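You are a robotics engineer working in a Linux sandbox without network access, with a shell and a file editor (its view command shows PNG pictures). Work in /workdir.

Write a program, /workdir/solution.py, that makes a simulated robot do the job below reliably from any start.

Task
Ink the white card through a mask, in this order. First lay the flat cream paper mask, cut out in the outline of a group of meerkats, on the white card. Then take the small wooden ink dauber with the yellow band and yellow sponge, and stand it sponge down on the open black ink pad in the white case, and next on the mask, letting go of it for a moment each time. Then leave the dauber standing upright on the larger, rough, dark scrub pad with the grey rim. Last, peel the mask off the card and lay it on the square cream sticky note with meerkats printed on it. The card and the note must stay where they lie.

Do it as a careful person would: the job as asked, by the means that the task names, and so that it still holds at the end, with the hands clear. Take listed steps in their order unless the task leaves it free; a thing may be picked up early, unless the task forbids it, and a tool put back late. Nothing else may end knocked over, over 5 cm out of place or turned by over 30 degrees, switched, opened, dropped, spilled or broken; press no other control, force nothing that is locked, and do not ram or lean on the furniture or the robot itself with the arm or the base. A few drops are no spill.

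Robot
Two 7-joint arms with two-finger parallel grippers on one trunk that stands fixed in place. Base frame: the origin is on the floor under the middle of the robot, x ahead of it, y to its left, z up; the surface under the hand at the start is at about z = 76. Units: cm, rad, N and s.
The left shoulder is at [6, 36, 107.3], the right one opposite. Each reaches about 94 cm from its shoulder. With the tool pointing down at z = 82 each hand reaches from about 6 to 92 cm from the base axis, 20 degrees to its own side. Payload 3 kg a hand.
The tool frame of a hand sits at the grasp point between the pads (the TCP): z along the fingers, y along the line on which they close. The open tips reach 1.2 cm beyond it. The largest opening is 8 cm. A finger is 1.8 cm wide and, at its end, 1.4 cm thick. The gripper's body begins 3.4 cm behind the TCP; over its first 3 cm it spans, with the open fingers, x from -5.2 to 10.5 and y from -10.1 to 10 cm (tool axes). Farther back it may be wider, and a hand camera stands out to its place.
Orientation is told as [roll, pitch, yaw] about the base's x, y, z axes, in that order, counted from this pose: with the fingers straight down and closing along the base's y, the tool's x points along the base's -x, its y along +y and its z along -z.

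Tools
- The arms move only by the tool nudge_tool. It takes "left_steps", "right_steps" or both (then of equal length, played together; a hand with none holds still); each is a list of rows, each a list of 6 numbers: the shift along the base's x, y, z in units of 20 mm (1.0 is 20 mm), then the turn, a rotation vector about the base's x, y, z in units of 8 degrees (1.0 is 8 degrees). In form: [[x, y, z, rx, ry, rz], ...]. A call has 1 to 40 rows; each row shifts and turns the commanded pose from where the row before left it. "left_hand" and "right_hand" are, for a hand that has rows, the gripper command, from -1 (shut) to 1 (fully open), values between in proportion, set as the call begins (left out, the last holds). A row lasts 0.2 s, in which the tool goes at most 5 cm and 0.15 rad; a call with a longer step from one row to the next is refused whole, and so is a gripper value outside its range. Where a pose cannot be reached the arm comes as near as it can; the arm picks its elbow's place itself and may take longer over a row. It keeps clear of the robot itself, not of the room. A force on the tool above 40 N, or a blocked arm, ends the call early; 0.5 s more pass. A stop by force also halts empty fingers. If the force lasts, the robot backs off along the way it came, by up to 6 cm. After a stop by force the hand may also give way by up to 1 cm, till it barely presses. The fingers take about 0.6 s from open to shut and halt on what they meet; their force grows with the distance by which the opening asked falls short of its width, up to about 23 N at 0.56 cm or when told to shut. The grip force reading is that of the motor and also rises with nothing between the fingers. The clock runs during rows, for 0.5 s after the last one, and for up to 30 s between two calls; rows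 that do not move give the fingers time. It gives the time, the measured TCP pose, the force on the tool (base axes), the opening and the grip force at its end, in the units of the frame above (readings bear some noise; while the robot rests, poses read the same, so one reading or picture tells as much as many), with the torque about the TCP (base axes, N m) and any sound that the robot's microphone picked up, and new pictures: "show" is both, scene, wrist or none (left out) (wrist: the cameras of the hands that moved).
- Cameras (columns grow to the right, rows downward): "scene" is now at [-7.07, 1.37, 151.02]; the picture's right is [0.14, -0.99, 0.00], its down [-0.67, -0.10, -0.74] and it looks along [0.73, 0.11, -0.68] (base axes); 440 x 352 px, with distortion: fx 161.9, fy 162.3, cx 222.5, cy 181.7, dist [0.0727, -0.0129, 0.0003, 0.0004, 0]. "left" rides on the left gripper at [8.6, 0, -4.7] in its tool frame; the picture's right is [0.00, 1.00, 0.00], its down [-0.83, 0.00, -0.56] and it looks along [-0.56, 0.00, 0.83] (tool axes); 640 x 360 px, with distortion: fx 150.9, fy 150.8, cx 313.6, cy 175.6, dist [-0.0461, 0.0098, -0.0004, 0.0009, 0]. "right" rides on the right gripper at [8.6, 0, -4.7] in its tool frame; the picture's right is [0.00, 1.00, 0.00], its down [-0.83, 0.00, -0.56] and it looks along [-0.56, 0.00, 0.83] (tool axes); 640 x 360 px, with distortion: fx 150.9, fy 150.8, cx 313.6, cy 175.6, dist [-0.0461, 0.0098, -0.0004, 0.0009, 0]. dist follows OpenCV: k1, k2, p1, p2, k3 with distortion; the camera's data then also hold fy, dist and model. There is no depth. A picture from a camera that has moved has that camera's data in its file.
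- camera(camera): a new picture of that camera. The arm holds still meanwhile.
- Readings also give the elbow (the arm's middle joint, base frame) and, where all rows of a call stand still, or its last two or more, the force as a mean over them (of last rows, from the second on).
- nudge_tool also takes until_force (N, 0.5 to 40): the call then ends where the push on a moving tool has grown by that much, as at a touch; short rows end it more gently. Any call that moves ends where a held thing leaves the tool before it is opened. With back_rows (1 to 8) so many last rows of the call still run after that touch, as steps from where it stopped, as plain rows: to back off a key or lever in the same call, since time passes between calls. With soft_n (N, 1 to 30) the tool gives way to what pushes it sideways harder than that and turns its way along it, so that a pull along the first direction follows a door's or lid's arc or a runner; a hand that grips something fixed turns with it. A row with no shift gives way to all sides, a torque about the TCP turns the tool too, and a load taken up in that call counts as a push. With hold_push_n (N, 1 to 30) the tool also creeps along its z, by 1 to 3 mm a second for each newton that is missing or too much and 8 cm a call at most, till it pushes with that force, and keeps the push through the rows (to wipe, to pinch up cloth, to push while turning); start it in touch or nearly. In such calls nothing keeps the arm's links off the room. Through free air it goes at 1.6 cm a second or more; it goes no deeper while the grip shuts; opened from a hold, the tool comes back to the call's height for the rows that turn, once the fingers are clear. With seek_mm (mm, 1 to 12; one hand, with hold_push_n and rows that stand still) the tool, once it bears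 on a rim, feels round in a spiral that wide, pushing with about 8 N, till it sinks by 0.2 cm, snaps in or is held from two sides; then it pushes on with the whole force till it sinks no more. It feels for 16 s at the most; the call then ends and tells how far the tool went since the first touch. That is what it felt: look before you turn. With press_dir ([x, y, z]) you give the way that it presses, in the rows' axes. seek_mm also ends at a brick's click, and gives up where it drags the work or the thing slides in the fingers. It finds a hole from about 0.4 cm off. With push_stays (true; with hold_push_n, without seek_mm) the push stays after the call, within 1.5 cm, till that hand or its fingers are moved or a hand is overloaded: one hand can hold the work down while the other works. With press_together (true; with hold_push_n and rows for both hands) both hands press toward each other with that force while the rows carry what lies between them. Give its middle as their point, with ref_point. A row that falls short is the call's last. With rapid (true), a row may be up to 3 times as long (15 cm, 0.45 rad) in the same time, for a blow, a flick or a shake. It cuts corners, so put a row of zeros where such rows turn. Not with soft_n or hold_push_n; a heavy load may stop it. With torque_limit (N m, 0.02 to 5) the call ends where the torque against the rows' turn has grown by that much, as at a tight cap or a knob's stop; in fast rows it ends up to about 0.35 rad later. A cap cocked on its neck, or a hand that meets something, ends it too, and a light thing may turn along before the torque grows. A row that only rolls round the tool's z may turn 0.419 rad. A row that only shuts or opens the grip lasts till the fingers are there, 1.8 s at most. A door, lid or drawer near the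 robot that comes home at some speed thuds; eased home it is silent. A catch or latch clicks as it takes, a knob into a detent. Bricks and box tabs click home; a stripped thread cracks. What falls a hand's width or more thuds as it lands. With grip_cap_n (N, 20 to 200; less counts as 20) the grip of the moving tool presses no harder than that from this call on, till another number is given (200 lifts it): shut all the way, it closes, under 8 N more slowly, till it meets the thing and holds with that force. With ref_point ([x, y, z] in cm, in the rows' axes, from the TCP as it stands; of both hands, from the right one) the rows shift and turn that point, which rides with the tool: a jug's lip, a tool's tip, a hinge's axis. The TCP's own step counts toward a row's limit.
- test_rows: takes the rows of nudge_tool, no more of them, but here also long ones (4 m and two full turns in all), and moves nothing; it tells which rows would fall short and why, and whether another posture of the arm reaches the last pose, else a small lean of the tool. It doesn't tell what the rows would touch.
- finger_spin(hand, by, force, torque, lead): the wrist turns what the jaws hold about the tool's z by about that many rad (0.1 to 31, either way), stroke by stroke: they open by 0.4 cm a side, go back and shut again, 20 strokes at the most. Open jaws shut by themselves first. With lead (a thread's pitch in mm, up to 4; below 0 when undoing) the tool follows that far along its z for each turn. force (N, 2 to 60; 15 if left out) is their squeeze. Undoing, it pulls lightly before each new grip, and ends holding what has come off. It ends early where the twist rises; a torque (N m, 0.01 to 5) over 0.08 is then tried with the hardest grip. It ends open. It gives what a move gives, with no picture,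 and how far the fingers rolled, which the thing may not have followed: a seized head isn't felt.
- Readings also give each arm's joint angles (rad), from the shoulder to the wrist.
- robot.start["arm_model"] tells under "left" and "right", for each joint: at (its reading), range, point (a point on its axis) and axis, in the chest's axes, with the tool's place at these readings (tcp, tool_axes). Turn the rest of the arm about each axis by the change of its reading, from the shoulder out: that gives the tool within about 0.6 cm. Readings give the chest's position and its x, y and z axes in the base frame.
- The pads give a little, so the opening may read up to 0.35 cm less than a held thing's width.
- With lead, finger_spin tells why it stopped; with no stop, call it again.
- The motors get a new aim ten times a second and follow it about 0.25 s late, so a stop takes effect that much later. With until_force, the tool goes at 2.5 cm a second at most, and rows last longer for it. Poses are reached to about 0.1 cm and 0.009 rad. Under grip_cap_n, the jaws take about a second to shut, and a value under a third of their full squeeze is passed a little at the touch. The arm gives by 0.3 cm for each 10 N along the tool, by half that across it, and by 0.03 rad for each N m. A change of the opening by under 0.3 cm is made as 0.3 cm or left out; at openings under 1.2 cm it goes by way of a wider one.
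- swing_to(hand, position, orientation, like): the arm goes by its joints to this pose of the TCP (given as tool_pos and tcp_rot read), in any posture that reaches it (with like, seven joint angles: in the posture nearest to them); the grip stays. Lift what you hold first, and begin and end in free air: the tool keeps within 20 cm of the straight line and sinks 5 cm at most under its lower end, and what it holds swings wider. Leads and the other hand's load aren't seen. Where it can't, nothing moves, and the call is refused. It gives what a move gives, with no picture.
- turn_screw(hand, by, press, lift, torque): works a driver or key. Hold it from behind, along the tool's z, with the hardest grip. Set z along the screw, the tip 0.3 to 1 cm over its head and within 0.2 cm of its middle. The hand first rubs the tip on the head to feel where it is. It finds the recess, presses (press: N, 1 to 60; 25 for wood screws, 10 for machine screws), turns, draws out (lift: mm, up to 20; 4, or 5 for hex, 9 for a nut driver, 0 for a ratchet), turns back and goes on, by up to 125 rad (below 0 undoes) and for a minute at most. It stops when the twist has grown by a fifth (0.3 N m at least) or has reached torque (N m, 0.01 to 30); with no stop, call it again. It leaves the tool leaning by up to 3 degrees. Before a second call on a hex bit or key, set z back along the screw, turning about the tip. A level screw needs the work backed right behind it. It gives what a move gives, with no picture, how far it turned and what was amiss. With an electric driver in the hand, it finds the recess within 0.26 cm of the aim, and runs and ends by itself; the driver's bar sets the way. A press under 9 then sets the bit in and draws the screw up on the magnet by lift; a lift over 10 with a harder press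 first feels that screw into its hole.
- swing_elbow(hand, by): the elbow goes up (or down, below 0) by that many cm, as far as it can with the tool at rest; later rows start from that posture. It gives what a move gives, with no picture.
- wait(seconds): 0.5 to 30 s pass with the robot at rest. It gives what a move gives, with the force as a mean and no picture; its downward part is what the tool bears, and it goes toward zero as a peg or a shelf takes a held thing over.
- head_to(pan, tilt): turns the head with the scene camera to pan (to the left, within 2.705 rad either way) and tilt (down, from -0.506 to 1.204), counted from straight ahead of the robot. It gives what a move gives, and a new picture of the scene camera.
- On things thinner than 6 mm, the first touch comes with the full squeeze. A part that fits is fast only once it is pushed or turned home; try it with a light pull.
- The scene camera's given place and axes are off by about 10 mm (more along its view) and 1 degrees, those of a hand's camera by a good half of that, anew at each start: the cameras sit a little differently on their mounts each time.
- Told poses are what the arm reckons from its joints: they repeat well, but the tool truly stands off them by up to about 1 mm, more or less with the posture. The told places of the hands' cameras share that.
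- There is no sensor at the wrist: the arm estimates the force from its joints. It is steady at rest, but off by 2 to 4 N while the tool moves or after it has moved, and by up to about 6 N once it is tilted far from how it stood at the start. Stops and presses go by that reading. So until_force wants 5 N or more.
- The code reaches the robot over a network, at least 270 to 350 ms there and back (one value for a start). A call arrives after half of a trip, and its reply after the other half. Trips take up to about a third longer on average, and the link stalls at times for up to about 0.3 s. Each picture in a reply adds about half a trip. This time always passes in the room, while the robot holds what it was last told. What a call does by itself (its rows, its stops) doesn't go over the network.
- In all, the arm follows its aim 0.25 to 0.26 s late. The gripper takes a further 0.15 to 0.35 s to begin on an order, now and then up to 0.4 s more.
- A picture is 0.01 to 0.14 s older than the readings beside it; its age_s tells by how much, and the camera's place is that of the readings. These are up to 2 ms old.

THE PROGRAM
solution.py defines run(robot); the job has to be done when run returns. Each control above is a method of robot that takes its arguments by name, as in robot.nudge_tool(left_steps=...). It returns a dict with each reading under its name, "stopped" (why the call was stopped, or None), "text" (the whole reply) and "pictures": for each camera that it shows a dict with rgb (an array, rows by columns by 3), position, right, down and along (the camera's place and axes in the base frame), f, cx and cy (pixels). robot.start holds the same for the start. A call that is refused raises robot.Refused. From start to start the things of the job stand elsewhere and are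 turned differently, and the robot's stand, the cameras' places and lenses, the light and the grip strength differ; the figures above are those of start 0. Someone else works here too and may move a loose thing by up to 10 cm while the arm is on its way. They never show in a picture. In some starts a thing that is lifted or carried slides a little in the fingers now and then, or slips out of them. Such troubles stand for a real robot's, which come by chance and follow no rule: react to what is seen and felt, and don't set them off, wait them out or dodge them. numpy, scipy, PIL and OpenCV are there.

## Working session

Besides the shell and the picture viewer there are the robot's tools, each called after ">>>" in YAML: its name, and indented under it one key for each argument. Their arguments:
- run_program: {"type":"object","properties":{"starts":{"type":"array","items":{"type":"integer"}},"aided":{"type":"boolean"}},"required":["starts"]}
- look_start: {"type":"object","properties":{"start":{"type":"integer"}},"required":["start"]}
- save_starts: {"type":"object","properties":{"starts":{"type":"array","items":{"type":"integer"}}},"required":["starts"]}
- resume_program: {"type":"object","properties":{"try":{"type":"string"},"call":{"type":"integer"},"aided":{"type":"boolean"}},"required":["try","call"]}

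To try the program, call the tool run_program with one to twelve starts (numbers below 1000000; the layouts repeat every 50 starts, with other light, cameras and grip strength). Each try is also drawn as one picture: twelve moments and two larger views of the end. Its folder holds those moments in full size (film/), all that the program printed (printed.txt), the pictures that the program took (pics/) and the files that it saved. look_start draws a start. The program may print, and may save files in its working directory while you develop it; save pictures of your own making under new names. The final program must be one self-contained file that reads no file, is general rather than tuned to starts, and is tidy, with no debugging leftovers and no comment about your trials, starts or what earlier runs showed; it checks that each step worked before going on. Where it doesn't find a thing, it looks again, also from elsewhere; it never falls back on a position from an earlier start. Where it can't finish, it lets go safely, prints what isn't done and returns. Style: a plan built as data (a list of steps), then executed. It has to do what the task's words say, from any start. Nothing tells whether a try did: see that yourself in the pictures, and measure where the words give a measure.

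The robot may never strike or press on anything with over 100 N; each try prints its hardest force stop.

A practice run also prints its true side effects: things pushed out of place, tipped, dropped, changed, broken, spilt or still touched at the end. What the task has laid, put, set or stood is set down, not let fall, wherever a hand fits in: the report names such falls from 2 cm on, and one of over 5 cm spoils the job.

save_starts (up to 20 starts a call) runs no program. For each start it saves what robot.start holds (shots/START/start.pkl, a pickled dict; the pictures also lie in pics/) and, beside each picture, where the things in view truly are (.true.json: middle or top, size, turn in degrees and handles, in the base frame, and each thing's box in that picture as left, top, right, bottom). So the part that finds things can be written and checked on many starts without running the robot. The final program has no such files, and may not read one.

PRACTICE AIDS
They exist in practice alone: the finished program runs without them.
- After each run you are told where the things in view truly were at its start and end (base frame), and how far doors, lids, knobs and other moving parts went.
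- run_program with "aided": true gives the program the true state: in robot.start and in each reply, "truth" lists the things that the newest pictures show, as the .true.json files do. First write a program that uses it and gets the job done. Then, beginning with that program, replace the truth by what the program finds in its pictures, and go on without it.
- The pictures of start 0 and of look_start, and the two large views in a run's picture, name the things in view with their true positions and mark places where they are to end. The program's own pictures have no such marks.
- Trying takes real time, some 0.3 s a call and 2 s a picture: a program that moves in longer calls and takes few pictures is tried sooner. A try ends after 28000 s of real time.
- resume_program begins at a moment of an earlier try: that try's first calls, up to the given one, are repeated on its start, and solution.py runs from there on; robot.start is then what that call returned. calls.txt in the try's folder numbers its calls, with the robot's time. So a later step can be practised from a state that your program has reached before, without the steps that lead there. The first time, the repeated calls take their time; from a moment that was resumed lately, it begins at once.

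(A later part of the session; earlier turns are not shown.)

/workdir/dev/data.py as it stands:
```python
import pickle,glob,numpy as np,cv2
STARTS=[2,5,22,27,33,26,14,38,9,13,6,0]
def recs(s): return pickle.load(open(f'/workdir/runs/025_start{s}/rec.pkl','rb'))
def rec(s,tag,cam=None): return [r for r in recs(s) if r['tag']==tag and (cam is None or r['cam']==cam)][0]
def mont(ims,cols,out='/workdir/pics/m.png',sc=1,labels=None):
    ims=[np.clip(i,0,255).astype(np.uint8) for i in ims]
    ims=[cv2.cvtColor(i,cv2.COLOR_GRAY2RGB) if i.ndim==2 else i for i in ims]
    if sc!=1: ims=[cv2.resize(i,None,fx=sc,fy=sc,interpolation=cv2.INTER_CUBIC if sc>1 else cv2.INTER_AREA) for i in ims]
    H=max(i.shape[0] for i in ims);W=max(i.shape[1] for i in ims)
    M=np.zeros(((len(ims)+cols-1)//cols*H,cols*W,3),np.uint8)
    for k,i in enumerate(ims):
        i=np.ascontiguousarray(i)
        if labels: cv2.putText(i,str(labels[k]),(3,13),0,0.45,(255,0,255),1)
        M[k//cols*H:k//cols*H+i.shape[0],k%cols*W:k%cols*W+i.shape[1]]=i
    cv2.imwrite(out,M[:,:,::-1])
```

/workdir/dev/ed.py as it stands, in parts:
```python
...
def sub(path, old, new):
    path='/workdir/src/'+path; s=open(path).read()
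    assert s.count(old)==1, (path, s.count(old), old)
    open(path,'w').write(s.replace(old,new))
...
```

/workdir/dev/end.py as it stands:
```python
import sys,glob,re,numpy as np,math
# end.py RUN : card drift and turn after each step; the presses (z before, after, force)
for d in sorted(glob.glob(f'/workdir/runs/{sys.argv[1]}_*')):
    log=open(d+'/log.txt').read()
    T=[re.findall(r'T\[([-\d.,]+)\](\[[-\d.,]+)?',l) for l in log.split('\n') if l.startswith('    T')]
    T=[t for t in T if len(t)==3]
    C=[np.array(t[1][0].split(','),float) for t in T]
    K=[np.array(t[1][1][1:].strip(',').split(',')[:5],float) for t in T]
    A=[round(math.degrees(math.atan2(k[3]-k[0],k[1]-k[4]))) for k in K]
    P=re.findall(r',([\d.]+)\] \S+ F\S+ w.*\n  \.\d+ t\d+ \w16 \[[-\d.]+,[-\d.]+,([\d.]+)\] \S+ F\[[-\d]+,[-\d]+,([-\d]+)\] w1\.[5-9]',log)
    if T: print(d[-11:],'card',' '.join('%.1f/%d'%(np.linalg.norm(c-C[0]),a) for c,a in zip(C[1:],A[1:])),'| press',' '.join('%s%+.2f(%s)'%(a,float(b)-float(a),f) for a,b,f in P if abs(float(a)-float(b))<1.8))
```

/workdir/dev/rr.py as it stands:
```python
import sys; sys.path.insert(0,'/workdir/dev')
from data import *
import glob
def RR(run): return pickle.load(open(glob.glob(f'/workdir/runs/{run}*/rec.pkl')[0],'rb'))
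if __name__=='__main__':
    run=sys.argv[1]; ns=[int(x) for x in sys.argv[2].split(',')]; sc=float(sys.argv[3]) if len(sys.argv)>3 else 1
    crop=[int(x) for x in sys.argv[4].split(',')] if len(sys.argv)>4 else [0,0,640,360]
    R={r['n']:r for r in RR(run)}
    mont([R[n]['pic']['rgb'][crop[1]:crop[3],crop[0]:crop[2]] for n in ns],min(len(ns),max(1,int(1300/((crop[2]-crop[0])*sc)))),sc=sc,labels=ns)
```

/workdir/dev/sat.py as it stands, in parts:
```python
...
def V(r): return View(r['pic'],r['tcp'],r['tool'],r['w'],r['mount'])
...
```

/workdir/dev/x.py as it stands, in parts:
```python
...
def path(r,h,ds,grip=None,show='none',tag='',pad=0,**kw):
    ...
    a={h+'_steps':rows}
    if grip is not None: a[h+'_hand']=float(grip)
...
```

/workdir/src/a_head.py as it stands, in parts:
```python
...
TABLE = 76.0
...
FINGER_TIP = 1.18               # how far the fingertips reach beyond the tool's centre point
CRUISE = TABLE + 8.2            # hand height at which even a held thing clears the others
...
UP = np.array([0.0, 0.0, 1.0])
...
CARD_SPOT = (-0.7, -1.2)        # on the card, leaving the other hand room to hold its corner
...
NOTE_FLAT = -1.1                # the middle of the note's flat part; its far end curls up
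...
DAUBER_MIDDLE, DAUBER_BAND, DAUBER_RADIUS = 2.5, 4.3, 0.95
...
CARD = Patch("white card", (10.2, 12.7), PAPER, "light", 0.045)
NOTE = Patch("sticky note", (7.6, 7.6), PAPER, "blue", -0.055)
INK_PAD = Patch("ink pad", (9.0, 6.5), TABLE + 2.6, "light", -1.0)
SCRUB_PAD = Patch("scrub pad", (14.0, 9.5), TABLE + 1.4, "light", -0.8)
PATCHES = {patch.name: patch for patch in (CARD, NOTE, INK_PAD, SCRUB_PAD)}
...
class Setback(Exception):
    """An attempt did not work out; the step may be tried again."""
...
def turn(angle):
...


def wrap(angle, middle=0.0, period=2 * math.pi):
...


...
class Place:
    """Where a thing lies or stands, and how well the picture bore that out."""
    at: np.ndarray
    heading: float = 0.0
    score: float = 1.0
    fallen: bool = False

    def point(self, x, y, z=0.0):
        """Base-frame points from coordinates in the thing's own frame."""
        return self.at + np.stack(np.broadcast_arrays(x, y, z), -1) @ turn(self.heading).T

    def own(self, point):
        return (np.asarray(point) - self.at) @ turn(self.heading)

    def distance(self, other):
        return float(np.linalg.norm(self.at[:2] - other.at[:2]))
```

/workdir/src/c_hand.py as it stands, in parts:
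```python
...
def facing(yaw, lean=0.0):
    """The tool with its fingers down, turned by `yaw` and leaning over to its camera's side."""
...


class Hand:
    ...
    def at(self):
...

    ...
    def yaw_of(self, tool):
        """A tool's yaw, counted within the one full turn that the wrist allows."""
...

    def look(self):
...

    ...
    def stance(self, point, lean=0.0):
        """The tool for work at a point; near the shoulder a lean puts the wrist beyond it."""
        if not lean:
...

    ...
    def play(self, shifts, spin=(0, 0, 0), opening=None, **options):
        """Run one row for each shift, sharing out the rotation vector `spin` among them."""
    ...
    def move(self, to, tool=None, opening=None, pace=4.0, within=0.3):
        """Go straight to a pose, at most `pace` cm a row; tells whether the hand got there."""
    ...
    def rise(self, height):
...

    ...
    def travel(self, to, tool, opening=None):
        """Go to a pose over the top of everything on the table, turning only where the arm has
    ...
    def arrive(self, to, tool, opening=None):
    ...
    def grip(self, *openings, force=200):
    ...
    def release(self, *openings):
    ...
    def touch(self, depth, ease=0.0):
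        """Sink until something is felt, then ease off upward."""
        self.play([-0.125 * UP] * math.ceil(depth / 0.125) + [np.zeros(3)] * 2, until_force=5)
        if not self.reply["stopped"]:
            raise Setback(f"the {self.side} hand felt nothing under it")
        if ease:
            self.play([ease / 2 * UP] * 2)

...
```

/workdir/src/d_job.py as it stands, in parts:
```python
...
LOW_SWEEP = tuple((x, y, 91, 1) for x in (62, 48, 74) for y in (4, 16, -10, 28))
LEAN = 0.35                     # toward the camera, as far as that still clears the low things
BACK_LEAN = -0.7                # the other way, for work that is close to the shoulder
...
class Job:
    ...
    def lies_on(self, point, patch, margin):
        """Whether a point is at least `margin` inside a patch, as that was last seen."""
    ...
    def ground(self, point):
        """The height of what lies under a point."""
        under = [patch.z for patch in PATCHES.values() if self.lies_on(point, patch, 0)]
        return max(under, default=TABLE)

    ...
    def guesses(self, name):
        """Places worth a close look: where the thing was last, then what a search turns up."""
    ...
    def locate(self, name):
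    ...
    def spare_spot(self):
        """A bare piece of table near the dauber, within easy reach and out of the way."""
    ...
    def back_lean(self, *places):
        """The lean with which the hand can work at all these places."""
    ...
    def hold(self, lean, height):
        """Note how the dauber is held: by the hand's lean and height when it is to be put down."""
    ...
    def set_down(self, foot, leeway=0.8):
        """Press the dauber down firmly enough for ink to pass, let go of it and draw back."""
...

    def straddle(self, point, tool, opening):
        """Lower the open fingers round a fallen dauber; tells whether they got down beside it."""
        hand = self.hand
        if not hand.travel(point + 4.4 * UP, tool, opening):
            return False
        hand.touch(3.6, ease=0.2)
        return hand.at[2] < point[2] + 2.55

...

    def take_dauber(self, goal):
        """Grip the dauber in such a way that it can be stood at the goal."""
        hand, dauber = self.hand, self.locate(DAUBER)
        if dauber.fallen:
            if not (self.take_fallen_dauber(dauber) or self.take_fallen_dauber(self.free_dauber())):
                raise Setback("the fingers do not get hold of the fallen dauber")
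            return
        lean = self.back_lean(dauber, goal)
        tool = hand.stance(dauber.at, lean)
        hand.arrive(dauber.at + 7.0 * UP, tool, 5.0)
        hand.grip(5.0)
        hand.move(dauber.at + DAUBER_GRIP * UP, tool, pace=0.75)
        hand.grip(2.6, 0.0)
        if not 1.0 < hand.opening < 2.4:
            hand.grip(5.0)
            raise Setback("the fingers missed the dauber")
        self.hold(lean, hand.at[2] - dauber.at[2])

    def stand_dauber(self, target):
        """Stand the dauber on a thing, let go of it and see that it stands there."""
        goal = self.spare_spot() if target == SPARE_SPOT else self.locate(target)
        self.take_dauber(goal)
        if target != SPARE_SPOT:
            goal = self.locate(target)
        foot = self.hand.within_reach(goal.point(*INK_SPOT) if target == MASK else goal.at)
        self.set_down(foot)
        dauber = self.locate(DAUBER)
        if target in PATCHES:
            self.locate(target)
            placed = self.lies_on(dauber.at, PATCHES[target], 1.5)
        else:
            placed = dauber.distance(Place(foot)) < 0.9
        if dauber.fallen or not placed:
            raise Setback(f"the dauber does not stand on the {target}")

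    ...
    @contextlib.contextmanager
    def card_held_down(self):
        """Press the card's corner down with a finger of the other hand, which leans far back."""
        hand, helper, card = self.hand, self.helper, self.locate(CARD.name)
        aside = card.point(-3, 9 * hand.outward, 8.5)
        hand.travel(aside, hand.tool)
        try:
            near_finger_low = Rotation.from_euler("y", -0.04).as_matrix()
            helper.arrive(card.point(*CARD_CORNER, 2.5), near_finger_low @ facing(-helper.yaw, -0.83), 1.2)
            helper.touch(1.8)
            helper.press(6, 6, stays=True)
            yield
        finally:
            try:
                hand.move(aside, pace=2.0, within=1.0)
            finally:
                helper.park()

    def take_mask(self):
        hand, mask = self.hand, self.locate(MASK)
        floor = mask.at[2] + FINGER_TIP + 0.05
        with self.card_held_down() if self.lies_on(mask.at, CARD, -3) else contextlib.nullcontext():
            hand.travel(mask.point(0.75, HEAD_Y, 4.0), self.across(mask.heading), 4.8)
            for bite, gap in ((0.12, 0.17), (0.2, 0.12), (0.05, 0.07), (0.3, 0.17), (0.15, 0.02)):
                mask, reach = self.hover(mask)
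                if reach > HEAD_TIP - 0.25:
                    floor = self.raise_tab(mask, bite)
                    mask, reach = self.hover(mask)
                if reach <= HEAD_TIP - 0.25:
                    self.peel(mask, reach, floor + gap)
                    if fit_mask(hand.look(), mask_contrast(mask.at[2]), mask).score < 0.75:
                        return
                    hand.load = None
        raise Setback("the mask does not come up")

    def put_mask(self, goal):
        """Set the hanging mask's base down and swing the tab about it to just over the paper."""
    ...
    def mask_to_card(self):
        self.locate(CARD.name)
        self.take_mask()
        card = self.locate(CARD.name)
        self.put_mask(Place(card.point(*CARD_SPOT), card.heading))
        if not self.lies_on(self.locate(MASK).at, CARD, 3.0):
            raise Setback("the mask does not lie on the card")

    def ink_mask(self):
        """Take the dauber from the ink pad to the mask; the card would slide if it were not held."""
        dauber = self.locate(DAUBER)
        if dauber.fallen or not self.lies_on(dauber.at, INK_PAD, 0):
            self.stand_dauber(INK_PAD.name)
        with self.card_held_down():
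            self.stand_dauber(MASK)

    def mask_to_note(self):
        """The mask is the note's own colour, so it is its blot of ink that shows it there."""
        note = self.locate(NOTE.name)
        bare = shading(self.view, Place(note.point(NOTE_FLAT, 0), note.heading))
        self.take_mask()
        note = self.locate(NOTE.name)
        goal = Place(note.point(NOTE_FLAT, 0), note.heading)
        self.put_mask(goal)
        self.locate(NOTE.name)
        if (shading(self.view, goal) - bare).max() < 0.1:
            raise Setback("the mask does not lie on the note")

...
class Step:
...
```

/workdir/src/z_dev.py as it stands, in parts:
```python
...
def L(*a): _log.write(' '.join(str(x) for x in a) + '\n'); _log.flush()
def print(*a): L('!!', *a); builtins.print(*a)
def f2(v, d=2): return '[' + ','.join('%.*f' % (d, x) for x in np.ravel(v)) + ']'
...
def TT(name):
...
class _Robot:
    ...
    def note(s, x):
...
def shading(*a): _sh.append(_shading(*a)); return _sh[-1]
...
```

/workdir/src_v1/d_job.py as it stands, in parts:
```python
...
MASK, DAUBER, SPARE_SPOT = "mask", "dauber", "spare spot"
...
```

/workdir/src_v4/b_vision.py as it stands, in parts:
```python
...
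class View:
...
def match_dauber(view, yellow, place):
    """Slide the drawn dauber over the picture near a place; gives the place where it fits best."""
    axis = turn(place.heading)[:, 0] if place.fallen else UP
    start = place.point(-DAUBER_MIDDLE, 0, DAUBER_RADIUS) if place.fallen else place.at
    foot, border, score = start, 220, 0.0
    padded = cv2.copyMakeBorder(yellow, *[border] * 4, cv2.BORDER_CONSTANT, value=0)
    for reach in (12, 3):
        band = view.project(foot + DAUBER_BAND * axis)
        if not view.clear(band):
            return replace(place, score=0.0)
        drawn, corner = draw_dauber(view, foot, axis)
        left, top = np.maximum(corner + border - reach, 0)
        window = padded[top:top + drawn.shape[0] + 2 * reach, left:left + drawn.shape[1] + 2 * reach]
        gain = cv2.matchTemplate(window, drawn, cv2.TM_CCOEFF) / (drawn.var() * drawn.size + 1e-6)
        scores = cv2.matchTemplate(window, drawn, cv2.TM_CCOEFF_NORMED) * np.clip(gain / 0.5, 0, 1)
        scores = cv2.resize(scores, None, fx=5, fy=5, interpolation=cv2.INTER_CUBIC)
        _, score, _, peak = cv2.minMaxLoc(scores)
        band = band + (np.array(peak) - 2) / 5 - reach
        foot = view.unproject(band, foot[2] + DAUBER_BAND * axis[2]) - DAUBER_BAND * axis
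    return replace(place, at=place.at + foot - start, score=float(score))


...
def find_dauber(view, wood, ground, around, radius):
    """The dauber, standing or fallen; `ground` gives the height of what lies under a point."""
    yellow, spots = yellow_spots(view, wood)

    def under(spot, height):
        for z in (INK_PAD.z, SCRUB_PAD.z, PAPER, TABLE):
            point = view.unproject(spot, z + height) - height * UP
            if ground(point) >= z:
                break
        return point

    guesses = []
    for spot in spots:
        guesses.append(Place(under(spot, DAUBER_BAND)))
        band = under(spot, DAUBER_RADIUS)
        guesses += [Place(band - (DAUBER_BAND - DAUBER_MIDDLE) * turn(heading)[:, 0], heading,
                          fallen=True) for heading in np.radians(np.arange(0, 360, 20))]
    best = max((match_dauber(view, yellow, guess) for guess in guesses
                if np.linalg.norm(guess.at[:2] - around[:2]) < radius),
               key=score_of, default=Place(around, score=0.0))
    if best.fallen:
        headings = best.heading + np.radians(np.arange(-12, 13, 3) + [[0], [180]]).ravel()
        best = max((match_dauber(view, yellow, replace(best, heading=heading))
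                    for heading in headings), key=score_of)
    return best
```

```bash
cd /workdir; awk '/== .* scrub pad/,0' runs/069_start64/log.txt | sed -E 's/ q\[[^]]*\] e\[[^]]*\]//' | grep -E '^#|^!!|STOP' | cut -c1-130 | head -90
```

```text
#225 calib [8.78,0.38,-4.30,0.01] wood 0.16
#227 spot scrub pad none T[50.9,36.5,76.7] 
#229 spot scrub pad [50.74,36.58,77.40] 31.0 s0.75 T[50.9,36.5,76.7] 
#231 spot scrub pad [51.02,36.51,77.40] 31.0 s0.79 T[50.9,36.5,76.7] 
#233 spot dauber [54.95,9.12,76.33] 0.0 s0.95 T[55.0,9.2,78.9] tilt 0
#238 gripped w1.79
  .240 t475 l10 [53.59,17.19,84.44] [0.000,0.000,-1.569] F[1,1,3] w0.00 g26 STOP stopped in row 4 (left hand): the held thing left
!! leave the dauber on the scrub pad: the dauber slipped out of the fingers
#244 spot scrub pad [51.02,36.51,77.40] 31.0 s0.80 T[50.9,36.5,76.7] 
#246 spot dauber [53.03,15.75,76.00] 111.0 s0.95 FALLEN T[53.1,16.1,77.3] tilt 92
  .249 t494 l31 [52.29,17.69,77.75] [0.000,-0.347,-1.201] F[0,2,4] w3.61 g0 STOP stopped in row 24 (left hand): the force on the t
#250 straddle True 1.91
#252 gripped w1.68
!! leave the dauber on the scrub pad: the dauber slipped out of the fingers
  .255 t504 l2 [50.95,33.50,85.05] [0.003,-0.003,-1.573] F[-1,1,3] w0.00 g25 STOP stopped in row 1 (left hand): the held thing lef
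!! leave the dauber on the scrub pad: the left hand was stopped in row 1 (left hand): the held thing left the tool; the commanded 
#258 spot scrub pad [50.91,36.68,77.40] 31.0 s0.77 T[50.9,36.5,76.7] 
#259 spot dauber none T[55.9,33.2,77.8] tilt 69
#261 spot dauber none T[55.9,33.2,77.8] tilt 69
#263 spot dauber none T[55.9,33.2,77.8] tilt 69
#265 spot dauber none T[55.9,33.2,77.8] tilt 69
#267 spot dauber none T[55.9,33.2,77.8] tilt 69
#269 spot dauber [55.53,32.89,77.40] 120.0 s0.90 FALLEN T[55.9,33.2,77.8] tilt 69
#271 spot dauber none T[55.9,33.2,77.8] tilt 69
#273 spot dauber none T[55.9,33.2,77.8] tilt 69
#275 spot dauber [56.49,32.78,76.00] 300.0 s0.83 FALLEN T[55.9,33.2,77.8] tilt 69
  .280 t564 l31 [57.55,31.02,77.44] [0.005,-0.349,2.093] F[1,2,4] w3.61 g0 STOP stopped in row 28 (left hand): the force on the to
#281 straddle True 1.60
  .289 t586 l31 [55.47,34.53,78.92] [0.002,-0.354,-1.049] F[-0,2,4] w3.64 g0 STOP stopped in row 14 (left hand): the force on the 
#290 straddle False 3.05
#305 spot dauber none T[56.1,33.3,77.8] tilt 68
#307 spot dauber [55.83,32.95,76.00] 500.0 s0.85 FALLEN T[56.1,33.3,77.8] tilt 68
  .310 t623 l31 [55.82,32.96,78.65] [-0.002,-0.002,-0.698] F[-0,-0,3] w3.25 g0 STOP stopped in row 17 (left hand): the force on th
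#311 straddle False 2.87
#314 spot dauber none T[56.1,33.3,77.8] tilt 68
#316 spot dauber none T[56.1,33.3,77.8] tilt 68
#318 spot dauber [56.69,32.93,76.00] 294.0 s0.83 FALLEN T[56.1,33.3,77.8] tilt 68
  .322 t650 l31 [56.75,32.94,78.63] [-0.005,-0.002,-2.719] F[0,2,3] w6.64 g0 STOP stopped in row 19 (left hand): the force on the 
#323 straddle False 2.80
!! leave the dauber on the scrub pad: the fingers do not get round the dauber
#326 spot scrub pad [51.02,36.51,77.40] 31.0 s0.78 T[50.9,36.5,76.7] 
#328 spot dauber none T[56.1,33.3,77.8] tilt 68
#330 spot dauber [55.86,32.92,76.00] 500.0 s0.84 FALLEN T[56.1,33.3,77.8] tilt 68
  .333 t671 l31 [54.34,34.20,78.90] [-0.002,-0.351,-0.693] F[0,1,4] w3.64 g0 STOP stopped in row 16 (left hand): the force on the 
#334 straddle False 3.10
#349 spot dauber none T[56.1,33.3,77.8] tilt 68
#351 spot dauber none T[56.1,33.3,77.8] tilt 68
#353 spot dauber [56.69,32.92,76.00] 294.0 s0.83 FALLEN T[56.1,33.3,77.8] tilt 68
  .356 t714 l31 [56.72,32.94,78.40] [-0.004,0.000,-1.145] F[0,2,4] w3.25 g0 STOP stopped in row 20 (left hand): the force on the t
#357 straddle False 2.56
#360 spot dauber none T[56.0,33.3,77.8] tilt 68
#362 spot dauber [55.83,32.91,76.00] 500.0 s0.85 FALLEN T[56.0,33.3,77.8] tilt 68
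  .365 t731 l31 [55.85,32.94,78.67] [0.000,0.000,-2.264] F[0,0,3] w6.64 g0 STOP stopped in row 17 (left hand): the force on the to
#366 straddle False 2.91
!! leave the dauber on the scrub pad: the fingers do not get round the dauber
#369 spot scrub pad [51.02,36.51,77.40] 31.0 s0.78 T[50.9,36.5,76.7] 
#371 spot dauber none T[56.0,33.3,77.8] tilt 68
#373 spot dauber none T[56.0,33.3,77.8] tilt 68
#375 spot dauber [56.66,32.95,76.00] 294.0 s0.82 FALLEN T[56.0,33.3,77.8] tilt 68
  .378 t761 l31 [57.53,31.10,77.44] [0.002,-0.352,1.984] F[0,-1,3] w3.64 g0 STOP stopped in row 28 (left hand): the force on the t
#379 straddle True 1.59
  .389 t786 l31 [55.79,34.93,78.90] [-0.002,-0.351,-1.154] F[-1,-1,2] w3.64 g0 STOP stopped in row 14 (left hand): the force on th
#390 straddle False 3.03
#407 spot dauber none T[56.3,33.6,77.8] tilt 66
#409 spot dauber none T[56.3,33.6,77.8] tilt 66
#411 spot dauber [56.71,33.62,76.00] 469.0 s0.84 FALLEN T[56.3,33.6,77.8] tilt 66
  .414 t831 l31 [56.78,33.71,78.65] [-0.003,0.000,-1.236] F[-0,-2,3] w3.25 g0 STOP stopped in row 17 (left hand): the force on the
#415 straddle False 2.80
#418 spot dauber none T[56.3,33.6,77.8] tilt 66
#420 spot dauber none T[56.3,33.6,77.8] tilt 66
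#422 spot dauber [56.83,33.26,76.00] 286.0 s0.84 FALLEN T[56.3,33.6,77.8] tilt 66
  .426 t858 l31 [56.85,33.27,78.66] [0.000,-0.002,-2.860] F[-1,1,4] w6.64 g0 STOP stopped in row 17 (left hand): the force on the 
#427 straddle False 2.80
!! leave the dauber on the scrub pad: the fingers do not get round the dauber
#430 spot scrub pad [51.02,36.51,77.40] 31.0 s0.77 T[50.9,36.5,76.7] 
#432 spot dauber none T[56.3,33.6,77.8] tilt 66
#434 spot dauber none T[56.3,33.6,77.8] tilt 66
#436 spot dauber [56.85,33.30,76.00] 289.0 s0.85 FALLEN T[56.3,33.6,77.8] tilt 66
  .439 t888 l31 [57.47,31.29,77.44] [0.002,-0.349,1.901] F[0,0,2] w3.64 g0 STOP stopped in row 28 (left hand): the force on the to
#440 straddle True 1.56
  .450 t913 l31 [56.23,35.21,78.87] [0.000,-0.344,-1.234] F[-1,2,2] w3.64 g0 STOP stopped in row 15 (left hand): the force on the 
#451 straddle False 3.11
#466 spot dauber none T[56.6,33.8,77.9] tilt 66
#468 spot dauber [56.52,33.24,76.00] 303.0 s0.83 FALLEN T[56.6,33.8,77.9] tilt 66
  .471 t948 l31 [56.51,33.23,78.63] [0.002,0.000,-1.000] F[-0,2,3] w3.25 g0 STOP stopped in row 18 (left hand): the force on the t
#472 straddle False 2.79
#475 spot dauber none T[56.6,33.8,77.9] tilt 66
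#477 spot dauber [56.55,33.30,76.00] 303.0 s0.83 FALLEN T[56.6,33.8,77.9] tilt 66
  .480 t965 l31 [56.51,33.28,78.63] [-0.003,-0.002,-2.565] F[-1,3,3] w6.64 g0 STOP stopped in row 17 (left hand): the force on the
#481 straddle False 2.85
```

```bash
cd /workdir; sed -n '/^#246/,/^#259/p' runs/069_start64/log.txt | sed -E 's/ q\[[^]]*\] e\[[^]]*\]//' | cut -c1-170; python3 dev/rr.py 069_start64 259,269,275,307,316,434 2 160,40,480,260
```

```text
#246 spot dauber [53.03,15.75,76.00] 111.0 s0.95 FALLEN T[53.1,16.1,77.3] tilt 92
  .247 t487 l4 [52.36,17.65,84.17] [0.002,-0.349,-1.210] F[1,0,1] w3.61 g0  
  .248 t488 l3 [52.28,17.69,80.47] [0.000,-0.347,-1.203] F[-0,0,3] w3.61 g0  
  .249 t494 l31 [52.29,17.69,77.75] [0.000,-0.347,-1.201] F[0,2,4] w3.61 g0 STOP stopped in row 24 (left hand): the force on the tool changed by as much as was asked; the
  .250 t495 l2 [52.29,17.70,77.91] [0.000,-0.347,-1.201] F[0,2,3] w3.61 g0  
#250 straddle True 1.91
  .251 t497 l4 [52.29,17.70,77.91] [0.000,-0.347,-1.201] F[0,2,3] w2.60 g0  
  .252 t499 l4 [52.29,17.70,77.91] [0.000,-0.347,-1.201] F[0,2,3] w1.68 g34  
#252 gripped w1.68
  .253 t501 l5 [52.26,17.72,84.23] [0.000,-0.347,-1.201] F[-0,0,4] w1.68 g33  
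  .254 t504 l7 [50.96,33.51,84.95] [0.004,-0.001,-1.574] F[1,2,3] w0.70 g0  
!! leave the dauber on the scrub pad: the dauber slipped out of the fingers
  .255 t504 l2 [50.95,33.50,85.05] [0.003,-0.003,-1.573] F[-1,1,3] w0.00 g25 STOP stopped in row 1 (left hand): the held thing left the tool; the commanded pose is now th
!! leave the dauber on the scrub pad: the left hand was stopped in row 1 (left hand): the held thing left the tool; the commanded pose is now the measured one
  .256 t506 l2 [50.95,33.51,87.20] [0.003,-0.003,-1.573] F[1,2,2] w0.00 g26  
  .257 t507 l2 [50.95,33.50,84.89] [0.003,-0.003,-1.573] F[-1,3,4] w0.00 g26  
  .258 t508 l1 [50.95,33.51,84.91] [0.003,-0.003,-1.573] F[-1,3,4] w0.00 g26  
#258 spot scrub pad [50.91,36.68,77.40] 31.0 s0.77 T[50.9,36.5,76.7] 
  .259 t509 l1 [50.95,33.51,84.91] [0.003,-0.003,-1.573] F[-1,3,4] w0.00 g26  
#259 spot dauber none T[55.9,33.2,77.8] tilt 69
```

View /workdir/pics/m.png

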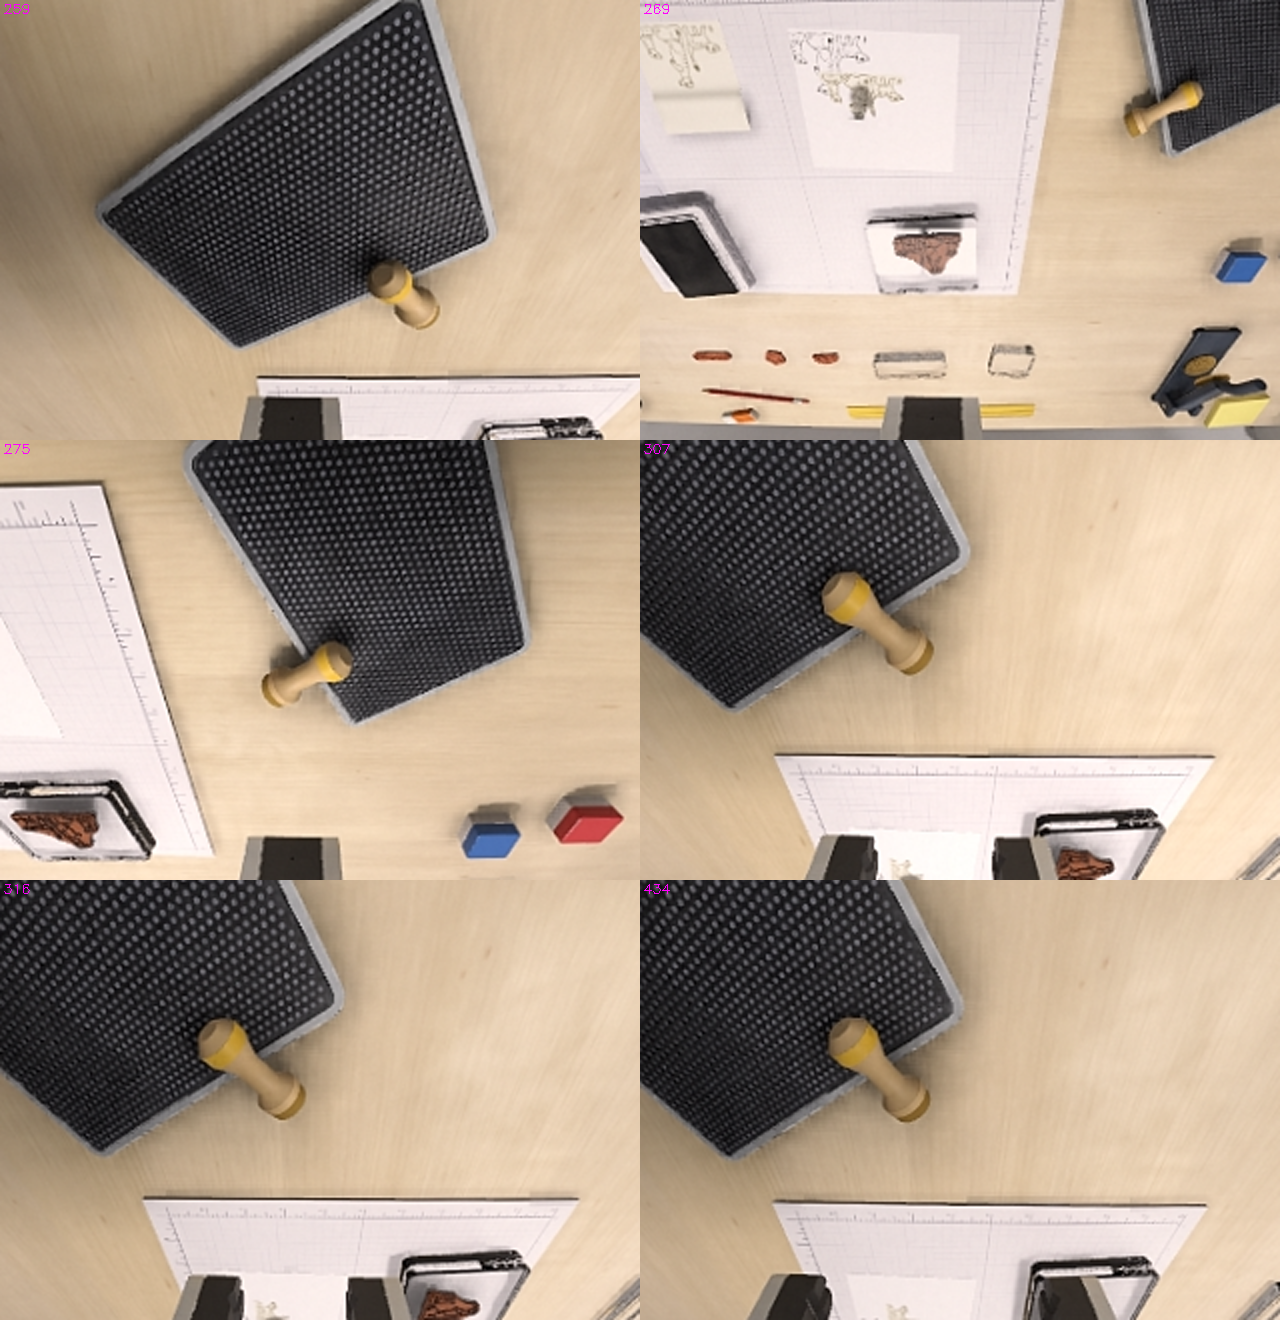

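```bash
cd /workdir; python3 dev/end.py 069; python3 dev/end.py 065; cat dev/ed.py dev/sat.py src/mk.sh; cp -r src src_v5; grep -l FALLEN runs/*/log.txt | tr '\n' ' '
```

```text
069_start63 card 0.1/0 0.1/0 0.3/-4 0.3/-3 0.2/-3 | press 82.62-0.05(9) 80.32-0.41(10) 81.42-0.03(10)
069_start64 card 0.3/0 0.3/0 0.2/-3 0.2/-3 | press 82.58-0.03(12) 83.43-0.17(10) 80.37-0.03(10)
069_start65 card 0.3/0 0.3/0 3.7/4 3.7/4 3.5/6 | press 82.58-0.04(10) 82.61-0.05(10) 82.57-0.03(8) 80.29-0.04(10) 83.23-0.15(10) 81.44-0.01(11)
069_start66 card 0.2/0 0.2/0 0.2/0 0.2/0 0.2/0 | press 79.99-0.01(11) 82.66-0.02(9) 80.39-0.04(10) 82.13-0.02(10)
069_start68 card 0.4/0 0.4/0 0.4/1 0.4/1 0.4/1 | press 82.54-0.03(11) 80.32-0.02(9) 81.42-0.01(9)
069_start69 card 0.2/0 0.2/0 0.2/-1 0.2/0 0.2/0 | press 79.98+0.00(9) 82.61-0.04(10) 80.36-0.05(10) 81.43+0.00(9)
069_start70 card 1.4/-15 1.4/-15 4.6/20 4.6/19 4.4/15 | press 83.16-0.09(11) 82.60-0.01(10) 82.74-0.03(8) 82.60-0.04(12) 81.16-0.91(8) 82.17-0.02(8)
069_start71 card 0.2/0 0.2/0 0.2/0 0.2/0 0.3/1 | press 79.95-0.02(10) 82.57-0.04(10) 80.36-0.08(10) 81.35-0.01(10)
069_start72 card 0.3/0 0.3/0 0.2/0 0.3/0 0.3/0 | press 82.62-0.02(10) 80.41-0.04(9) 81.34+0.00(10)
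069_start73 card 0.1/-1 0.1/-1 0.3/-1 0.3/-1 0.1/0 | press 79.95-0.01(9) 82.58+0.00(10) 80.35-0.07(10) 81.49-0.02(8)
065_start52 card 0.3/-1 0.3/-1 0.2/-1 0.2/-1 0.2/0 | press 79.99+0.00(11) 82.55-0.02(10) 80.46-0.02(9) 81.46+0.00(10)
065_start53 card 0.2/-3 0.2/-3 0.2/-3 0.2/-4 0.2/-3 | press 82.57-0.04(9) 80.32-0.07(10) 81.51-0.01(9)
065_start61 card 0.3/0 0.3/1 0.3/-2 0.3/-2 0.3/-2 | press 83.14-0.12(9) 80.36-0.07(11) 81.43-0.01(10)
065_start62 card 0.2/0 0.2/0 0.3/1 0.3/1 0.3/1 | press 82.56-0.04(10) 80.45-0.06(10) 81.42+0.00(10)
import re
def sub(path, old, new):
    path='/workdir/src/'+path; s=open(path).read()
    assert s.count(old)==1, (path, s.count(old), old)
    open(path,'w').write(s.replace(old,new))
a,b,c,d,z='a_head.py','b_vision.py','c_hand.py','d_job.py','z_dev.py'
import sys; sys.path.insert(0,'/workdir/dev')
from rr import *
exec(open('/workdir/src/a_head.py').read()+open('/workdir/src/b_vision.py').read())
def V(r): return View(r['pic'],r['tcp'],r['tool'],r['w'],r['mount'])
if __name__=='__main__':
  for s in (114,102,130,58):
    R=[r for r in RR(f'061_start{s}') if 'tag' in r]
    print('start',s)
    for tag in ('card','mask','note'):
        out=[]
        for r in R:
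            if r['tag'][0]!=tag: continue
            v=V(r); nm={'card':'white card','note':'sticky note','mask':'mask'}[tag]
            c=np.array([*r['truth'][nm]['centre'][:2],PAPER])
            def e(p): return '%.2f%s'%(p.score,' ' if np.linalg.norm(p.at[:2]-c[:2])<0.8 else 'X')
            if tag=='mask':
                cc=np.array([*r['truth']['white card']['centre'][:2],PAPER]); q=find_patch(v,CARD,cc,14)
                out.append(e(find_mask(v,PAPER,-0.08,c,14))+'/%.2f%s'%(q.score,' ' if np.linalg.norm(q.at[:2]-cc[:2])<0.8 else 'X'))
            else: out.append(e(find_patch(v,PATCHES[nm],c,14)))
        print(' ',tag,' | '.join(''.join(out[k:k+3]) for k in range(0,15,3)))
#!/bin/bash
cd /workdir/src; cat a_head.py b_vision.py c_hand.py d_job.py "$@" > ../solution.py; python3 -c "import ast;ast.parse(open('/workdir/solution.py').read())"
runs/037_start3/log.txt runs/037_start33/log.txt runs/055_start56/log.txt runs/055_start60/log.txt runs/063_start58/log.txt runs/065_start61/log.txt runs/069_start64/log.txt runs/069_start65/log.txt runs/069_start66/log.txt runs/069_start70/log.txt 
```

```bash
cd /workdir; cat > /tmp/e.py <<'EOF'
exec(open('/workdir/dev/ed.py').read())
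sub(a, '''    fallen: bool = False

''', '''    fallen: bool = False
    slope: float = 0.0          # of a fallen dauber that has one end up on something

''')
sub(a, '''    def own(self, point):''', '''    def along(self, length):
        """The point on the ground line of a fallen dauber that far from its middle."""
        return self.point(length * math.cos(self.slope), 0, length * math.sin(self.slope))

    def reversed(self):
        return replace(self, heading=self.heading + math.pi, slope=-self.slope)

    def own(self, point):''')
sub(b, '''    axis = turn(place.heading)[:, 0] if place.fallen else UP
    start = place.point(-DAUBER_MIDDLE, 0, DAUBER_RADIUS) if place.fallen else place.at
''', '''    axis = place.along(1) - place.at if place.fallen else UP
    start = place.along(-DAUBER_MIDDLE) + DAUBER_RADIUS * UP if place.fallen else place.at
''')
sub(b, '''        band = under(spot, DAUBER_RADIUS)
        guesses += [Place(band - (DAUBER_BAND - DAUBER_MIDDLE) * turn(heading)[:, 0], heading,
                          fallen=True) for heading in np.radians(np.arange(0, 360, 20))]
''', '''        end = under(spot, DAUBER_RADIUS)
        for heading in np.radians(np.arange(0, 360, 20)):
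            for drop in {0.0, end[2] - ground(Place(end, heading).point(-3.5, 0))}:
                lying = Place(end, heading, fallen=True, slope=math.asin(drop / 4))
                guesses.append(replace(lying, at=lying.along(DAUBER_MIDDLE - DAUBER_BAND)))
''')
sub(b, '''        headings = best.heading + np.radians(np.arange(-12, 13, 3) + [[0], [180]]).ravel()
        best = max((match_dauber(view, yellow, replace(best, heading=heading))
                    for heading in headings), key=score_of)
''', '''        best = max((match_dauber(view, yellow, replace(way, heading=way.heading + change))
                    for way in (best, best.reversed())
                    for change in np.radians(np.arange(-12, 13, 3))), key=score_of)
''')
EOF
python3 /tmp/e.py; cat > dev/fd.py <<'EOF'
import sys; sys.path.insert(0,'/workdir/dev')
from sat import *
import re, time
from multiprocessing import Pool
# fd.py RUN,RUN [all] : dauber finder on recorded views in which the dauber is fallen
def mkground(r):
    P=[]
    for p in PATCHES.values():
        t=r['truth'].get(p.name)
        if not t: continue
        if 'own_corners' in t:
            c=np.array(t['own_corners']).reshape(-1,3)[:,:2].astype(np.float32); (cx,cy),(w,h),an=cv2.minAreaRect(c)
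            if (w>h)!=(p.size[0]>p.size[1]): an+=90
        else: an=t.get('turn',0); cx,cy=t['centre'][:2]
        P.append((p,Place(np.array([cx,cy,p.z]),math.radians(an))))
    return lambda q: max([p.z for p,pl in P if all(np.abs(pl.own(q)[:2])<np.array(p.size)/2)],default=TABLE)
def one(r):
    t=r['truth']['dauber']; c=np.array(t['centre']); v=V(r); t0=time.time()
    p=find_dauber(v,r['wood'],mkground(r),c,14)
    return '%d d%.0f s%.2f err %.2f dz %.2f h%.0f slope %.0f | tilt %s %s %.1fs'%(r['n'],np.linalg.norm(v.eye-c),p.score,np.linalg.norm(p.at[:2]-c[:2]),p.at[2]+(0.95 if p.fallen else 2.5)-c[2],math.degrees(p.heading)%360,math.degrees(p.slope),t.get('tilt'),'F' if p.fallen else 'U',time.time()-t0)
if __name__=='__main__':
  for run in sys.argv[1].split(','):
    log=open(glob.glob(f'/workdir/runs/{run}*/log.txt')[0]).read()
    ns={int(n) for n in re.findall(r'#(\d+) spot dauber',log)}
    R=[r for r in RR(run) if r['n'] in ns and r['truth'].get('dauber') and (len(sys.argv)>2 or r['truth']['dauber'].get('tilt',0)>20)][:22]
    print(run); print('\n'.join(Pool(8).map(one,R)))
EOF
python3 - <<'EOF'
import sys; sys.path.insert(0,'/workdir/dev')
from rr import *
r=RR('069_start64')[-1]; print(r['truth']['scrub pad'], r['truth']['dauber'], r['truth']['ink pad'])
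EOF
nproc; python3 dev/fd.py 069_start64,055_start60
```

```text
{'name': 'stamp scrub pad', 'centre': [50.9, 36.5, 76.7], 'size': [15.0, 10.5, 1.4], 'yaw': 31.0, 'tilt': 0, 'foot_top_z': [76.0, 77.4]} {'name': 'yellow ink dauber', 'centre': [56.5, 33.8, 77.9], 'size': [2.1, 2.1, 5.0], 'yaw': 4.0, 'tilt': 66, 'foot_top_z': [75.5, 80.3]} {'name': 'black ink pad', 'centre': [69.4, -11.0, 77.7], 'size': [9.1, 10.4, 1.8], 'yaw': -84.0, 'tilt': 0, 'foot_top_z': [76.8, 78.6]}
2
069_start64
137 d14 s0.79 err 0.23 dz -0.35 h269 slope 0 | tilt 92 F 1.3s
139 d13 s0.89 err 0.16 dz -0.35 h89 slope 0 | tilt 92 F 2.0s
141 d14 s0.89 err 0.20 dz -0.35 h89 slope 0 | tilt 92 F 2.2s
145 d14 s0.78 err 0.06 dz -0.35 h269 slope 0 | tilt 92 F 2.1s
147 d14 s0.88 err 0.20 dz -0.35 h89 slope 0 | tilt 92 F 1.7s
246 d15 s0.95 err 0.22 dz -0.20 h111 slope -5 | tilt 92 F 1.8s
259 d15 s0.93 err 0.28 dz -0.08 h129 slope 20 | tilt 69 F 1.9s
261 d14 s0.95 err 0.15 dz -0.08 h129 slope 20 | tilt 69 F 2.7s
263 d17 s0.95 err 0.17 dz -0.08 h129 slope 20 | tilt 69 F 1.1s
265 d18 s0.93 err 0.29 dz -0.08 h129 slope 20 | tilt 69 F 1.7s
267 d19 s0.94 err 0.20 dz -0.08 h129 slope 20 | tilt 69 F 1.1s
269 d31 s0.90 err 0.48 dz 0.55 h120 slope 0 | tilt 69 F 1.1s
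271 d15 s0.96 err 0.20 dz -0.08 h129 slope 20 | tilt 69 F 2.9s
273 d15 s0.95 err 0.06 dz -0.08 h129 slope 20 | tilt 69 F 2.3s
275 d16 s0.95 err 0.17 dz -0.08 h129 slope 20 | tilt 69 F 1.7s
305 d14 s0.95 err 0.15 dz -0.08 h126 slope 20 | tilt 68 F 2.4s
307 d13 s0.95 err 0.12 dz -0.08 h126 slope 20 | tilt 68 F 1.9s
314 d14 s0.95 err 0.10 dz -0.08 h126 slope 20 | tilt 68 F 2.1s
316 d13 s0.95 err 0.09 dz -0.08 h126 slope 20 | tilt 68 F 2.2s
318 d14 s0.95 err 0.07 dz -0.08 h126 slope 20 | tilt 68 F 1.2s
328 d14 s0.95 err 0.12 dz -0.08 h126 slope 20 | tilt 68 F 1.4s
330 d14 s0.95 err 0.07 dz -0.08 h126 slope 20 | tilt 68 F 0.9s
055_start60
131 d20 s0.90 err 0.17 dz -0.08 h63 slope 20 | tilt 117 F 1.6s
133 d19 s0.84 err 0.30 dz -0.22 h63 slope 20 | tilt 117 F 1.0s
136 d20 s0.90 err 0.23 dz -0.22 h63 slope 20 | tilt 117 F 1.3s
139 d35 s0.00 err 0.00 dz 2.50 h0 slope 0 | tilt 117 U 0.1s
141 d28 s0.87 err 0.11 dz -0.08 h60 slope 20 | tilt 117 F 1.6s
144 d15 s0.84 err 0.19 dz -0.22 h60 slope 20 | tilt 117 F 2.0s
147 d15 s0.85 err 0.16 dz -0.08 h243 slope -20 | tilt 117 F 3.1s
150 d17 s0.82 err 0.38 dz -0.08 h57 slope 20 | tilt 117 F 1.2s
153 d28 s0.88 err 0.30 dz -0.22 h63 slope 20 | tilt 117 F 3.0s
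156 d16 s0.85 err 0.34 dz -0.08 h60 slope 20 | tilt 117 F 1.5s
159 d16 s0.86 err 0.25 dz -0.08 h63 slope 20 | tilt 117 F 1.8s
162 d18 s0.82 err 0.41 dz -0.08 h57 slope 20 | tilt 117 F 1.6s
166 d27 s0.86 err 0.14 dz -0.22 h63 slope 20 | tilt 117 F 1.3s
170 d35 s0.00 err 0.00 dz 2.50 h0 slope 0 | tilt 117 U 0.0s
172 d40 s0.00 err 0.00 dz 2.50 h0 slope 0 | tilt 117 U 0.2s
174 d41 s0.00 err 0.00 dz 2.50 h0 slope 0 | tilt 117 U 0.1s
177 d47 s0.00 err 0.00 dz 2.50 h0 slope 0 | tilt 117 U 0.0s
183 d20 s0.91 err 0.44 dz -0.22 h63 slope 20 | tilt 117 F 0.9s
185 d19 s0.85 err 0.26 dz -0.22 h63 slope 20 | tilt 117 F 0.9s
188 d20 s0.90 err 0.17 dz -0.22 h63 slope 20 | tilt 117 F 0.7s
191 d35 s0.00 err 0.00 dz 2.50 h0 slope 0 | tilt 117 U 0.1s
193 d28 s0.85 err 0.08 dz -0.08 h60 slope 20 | tilt 117 F 0.4s
```

```bash
cd /workdir; cat > /tmp/e.py <<'EOF'
exec(open('/workdir/dev/ed.py').read())
sub(c, '''        self.play([-0.125 * UP] * math.ceil(depth / 0.125) + [np.zeros(3)] * 2, until_force=5)
''', '''        rows = min(math.ceil(depth / 0.125), 38)
        self.play([-depth / rows * UP] * rows + [np.zeros(3)] * 2, until_force=5)
''')
sub(d, '''LEAN = 0.35 ''', '''# Grips on an awkwardly fallen dauber: how far toward its upper end, the quarter turns from closing
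# across it, the opening, and how far above the ground the fingertips may have stopped.
AWKWARD_GRIPS = ((1.7, 0, 3.4, 1.1), (0, 1, 6.6, 1.1), (-1.7, 0, 3.4, 1.1), (0, 0, 3.4, 3.0))
LEAN = 0.35 ''')
sub(d, '''if self.lies_on(point, patch, 0)]''', '''if self.lies_on(point, patch, -0.5)]''')
s=open('/workdir/src/d_job.py').read()
i=s.index('    def straddle('); j=s.index('    def take_dauber(')
s=s[:i]+'''    def straddle(self, point, tool, opening, short=1.1):
        """Lower the open fingers round a fallen dauber; tells whether they got down beside it."""
        hand = self.hand
        if not hand.travel(point + 4.4 * UP, tool, opening):
            return False
        hand.touch(point[2] + 3.6 - TABLE, ease=0.2)
        return hand.at[2] - FINGER_TIP - 0.2 < point[2] + short

    def free_dauber(self):
        """Lay a dauber that has fallen in an awkward place on the bare table."""
        hand, spot = self.hand, self.spare_spot()
        for along, quarters, opening, short in AWKWARD_GRIPS:
            dauber = self.locate(DAUBER)
            point = (dauber.reversed() if dauber.slope < 0 else dauber).along(along)
            lean = self.back_lean(dauber)
            easy = hand.yaw_of(hand.stance(point, lean))
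            tool = facing(wrap(dauber.heading + quarters * math.pi / 2, easy, math.pi), lean)
            if not self.straddle(point, tool, opening, short):
                continue
            hand.grip(opening - 0.8, 0.0)
            if hand.opening > 0.9:
                self.hold(lean, hand.at[2] - dauber.at[2])
                self.set_down(spot.at)
                return self.locate(DAUBER)
        raise Setback("the fingers do not get round the dauber")

    def take_fallen_dauber(self, dauber):
        """Grip the band from a lean; the sponge's end, should that be met instead, is thicker."""
        hand = self.hand
        for way in (dauber, dauber.reversed()):
            band = way.along(DAUBER_BAND - DAUBER_MIDDLE + 0.25)
            tool = facing(way.heading + math.pi, LEAN)
            if abs(way.slope) > 0.15 or not self.straddle(band, tool, 3.6):
                break
            hand.grip(2.6, 0.0)
            if 1.4 < hand.opening < 1.93:
                self.hold(LEAN - math.pi / 2, DAUBER_BAND + 0.3)
                return True
            hand.grip(3.6)
        return False

'''+s[j:]
open('/workdir/src/d_job.py','w').write(s)
sub(d, '''        self.set_down(foot)
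        dauber = self.locate(DAUBER)
''', '''        with self.card_held_down(foot):
            self.set_down(foot)
        dauber = self.locate(DAUBER)
''')
sub(d, '''    def card_held_down(self):
        """Press the card's corner down with a finger of the other hand, which leans far back."""
        hand, helper, card = self.hand, self.helper, self.locate(CARD.name)
        aside''', '''    def card_held_down(self, work):
        """The card slides at a touch: for work on it, the other hand leans far back and presses
        its corner down. That leaves room to work there, but none for a close look."""
        if not self.lies_on(work, CARD, 0):
            yield
            return
        hand, helper, card = self.hand, self.helper, self.seen[CARD.name]
        aside''')
sub(d, '''            try:
                hand.move(aside, pace=2.0, within=1.0)''', '''            try:
                hand.rise(CRUISE - 1)
                hand.move(aside, pace=2.0, within=1.0)''')
sub(d, '''        with self.card_held_down() if self.lies_on(mask.at, CARD, -3) else contextlib.nullcontext():''', '''        with self.card_held_down(mask.at):''')
sub(d, '''        self.put_mask(Place(card.point(*CARD_SPOT), card.heading))
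''', '''        with self.card_held_down(card.at):
            self.put_mask(Place(card.point(*CARD_SPOT), card.heading))
''')
sub(d, '''        """Take the dauber from the ink pad to the mask; the card would slide if it were not held."""
''', '''        """Take the dauber to the mask straight from the ink pad."""
        self.locate(CARD.name)
''')
sub(d, '''        with self.card_held_down():
            self.stand_dauber(MASK)
''', '''        self.stand_dauber(MASK)
''')
sub(d, '''        note = self.locate(NOTE.name)
        bare = shading(self.view, Place(note.point(NOTE_FLAT, 0), note.heading))
''', '''        note = self.locate(NOTE.name)
        bare = shading(self.view, Place(note.point(NOTE_FLAT, 0), note.heading))
        self.locate(CARD.name)
''')
EOF
python3 /tmp/e.py; cd src; ./mk.sh z_dev.py; grep -n "def ink_mask" -A 10 d_job.py
```

```text
361:    def ink_mask(self):
362-        """Take the dauber to the mask straight from the ink pad."""
363-        self.locate(CARD.name)
364-        dauber = self.locate(DAUBER)
365-        if dauber.fallen or not self.lies_on(dauber.at, INK_PAD, 0):
366-            self.stand_dauber(INK_PAD.name)
367-        self.stand_dauber(MASK)
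368-
369-    def mask_to_note(self):
370-        """The mask is the note's own colour, so it is its blot of ink that shows it there."""
371-        note = self.locate(NOTE.name)
```

```bash
cd /workdir; cat > /tmp/e.py <<'EOF'
exec(open('/workdir/dev/ed.py').read())
sub(d, '''        """Take the dauber to the mask straight from the ink pad."""
        self.locate(CARD.name)
        dauber = self.locate(DAUBER)
        if dauber.fallen or not self.lies_on(dauber.at, INK_PAD, 0):
            self.stand_dauber(INK_PAD.name)
''', '''        """Take the dauber straight from the ink pad to the mask, which has to lie on the card."""
        dauber = self.locate(DAUBER)
        if dauber.fallen or not self.lies_on(dauber.at, INK_PAD, 0):
            self.stand_dauber(INK_PAD.name)
        self.locate(CARD.name)
        if not self.lies_on(self.locate(MASK).at, CARD, 2.0):
            self.mask_to_card()
''')
EOF
python3 /tmp/e.py
cat > src/y_rim.py <<'EOF'

def _drop(job, patch, k):
    rng = np.random.default_rng(int(job.hand.robot.start['left_tool_pos'][0] * 100) + k)
    pad = job.locate(patch.name)
    half = np.array(patch.size) / 2 + rng.uniform(0.5, 1.3)
    for _ in range(50):
        u = rng.uniform(-1, 1); s = rng.choice([-1, 1])
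        p = pad.point(s * half[0], u * half[1]) if rng.random() < 0.5 else pad.point(u * half[0], s * half[1])
        if p[1] * job.hand.outward < pad.at[1] * job.hand.outward - 2 and p[0] > 30: break
    job.take_dauber(Place(p))
    lean, height = job.grasp
    job.hand.arrive(np.append(p[:2], max(CRUISE, patch.z + height + 1.5)), job.hand.stance(p, lean))
    job.hand.release(4.0)
    job.hand.rise(CRUISE + 2)
    job.seen[DAUBER] = Place(np.append(p[:2], TABLE))
    job.hand.look(); L('DROPPED', f2(p), TT('dauber'))
def _mask(job): job.locate(MASK)
def _rim(patch, side, n):
    out = [Step('mask', 'right', Job.make_room)]
    for k in range(n):
        out += [Step('drop', side, _drop, (patch, k), 3), Step('recover', side, Job.stand_dauber, (patch.name,), 5)]
    return out
PLAN = _rim(SCRUB_PAD, 'left', 6)
EOF
cd src; ./mk.sh z_dev.py y_rim.py
```

```text
(no output)
```

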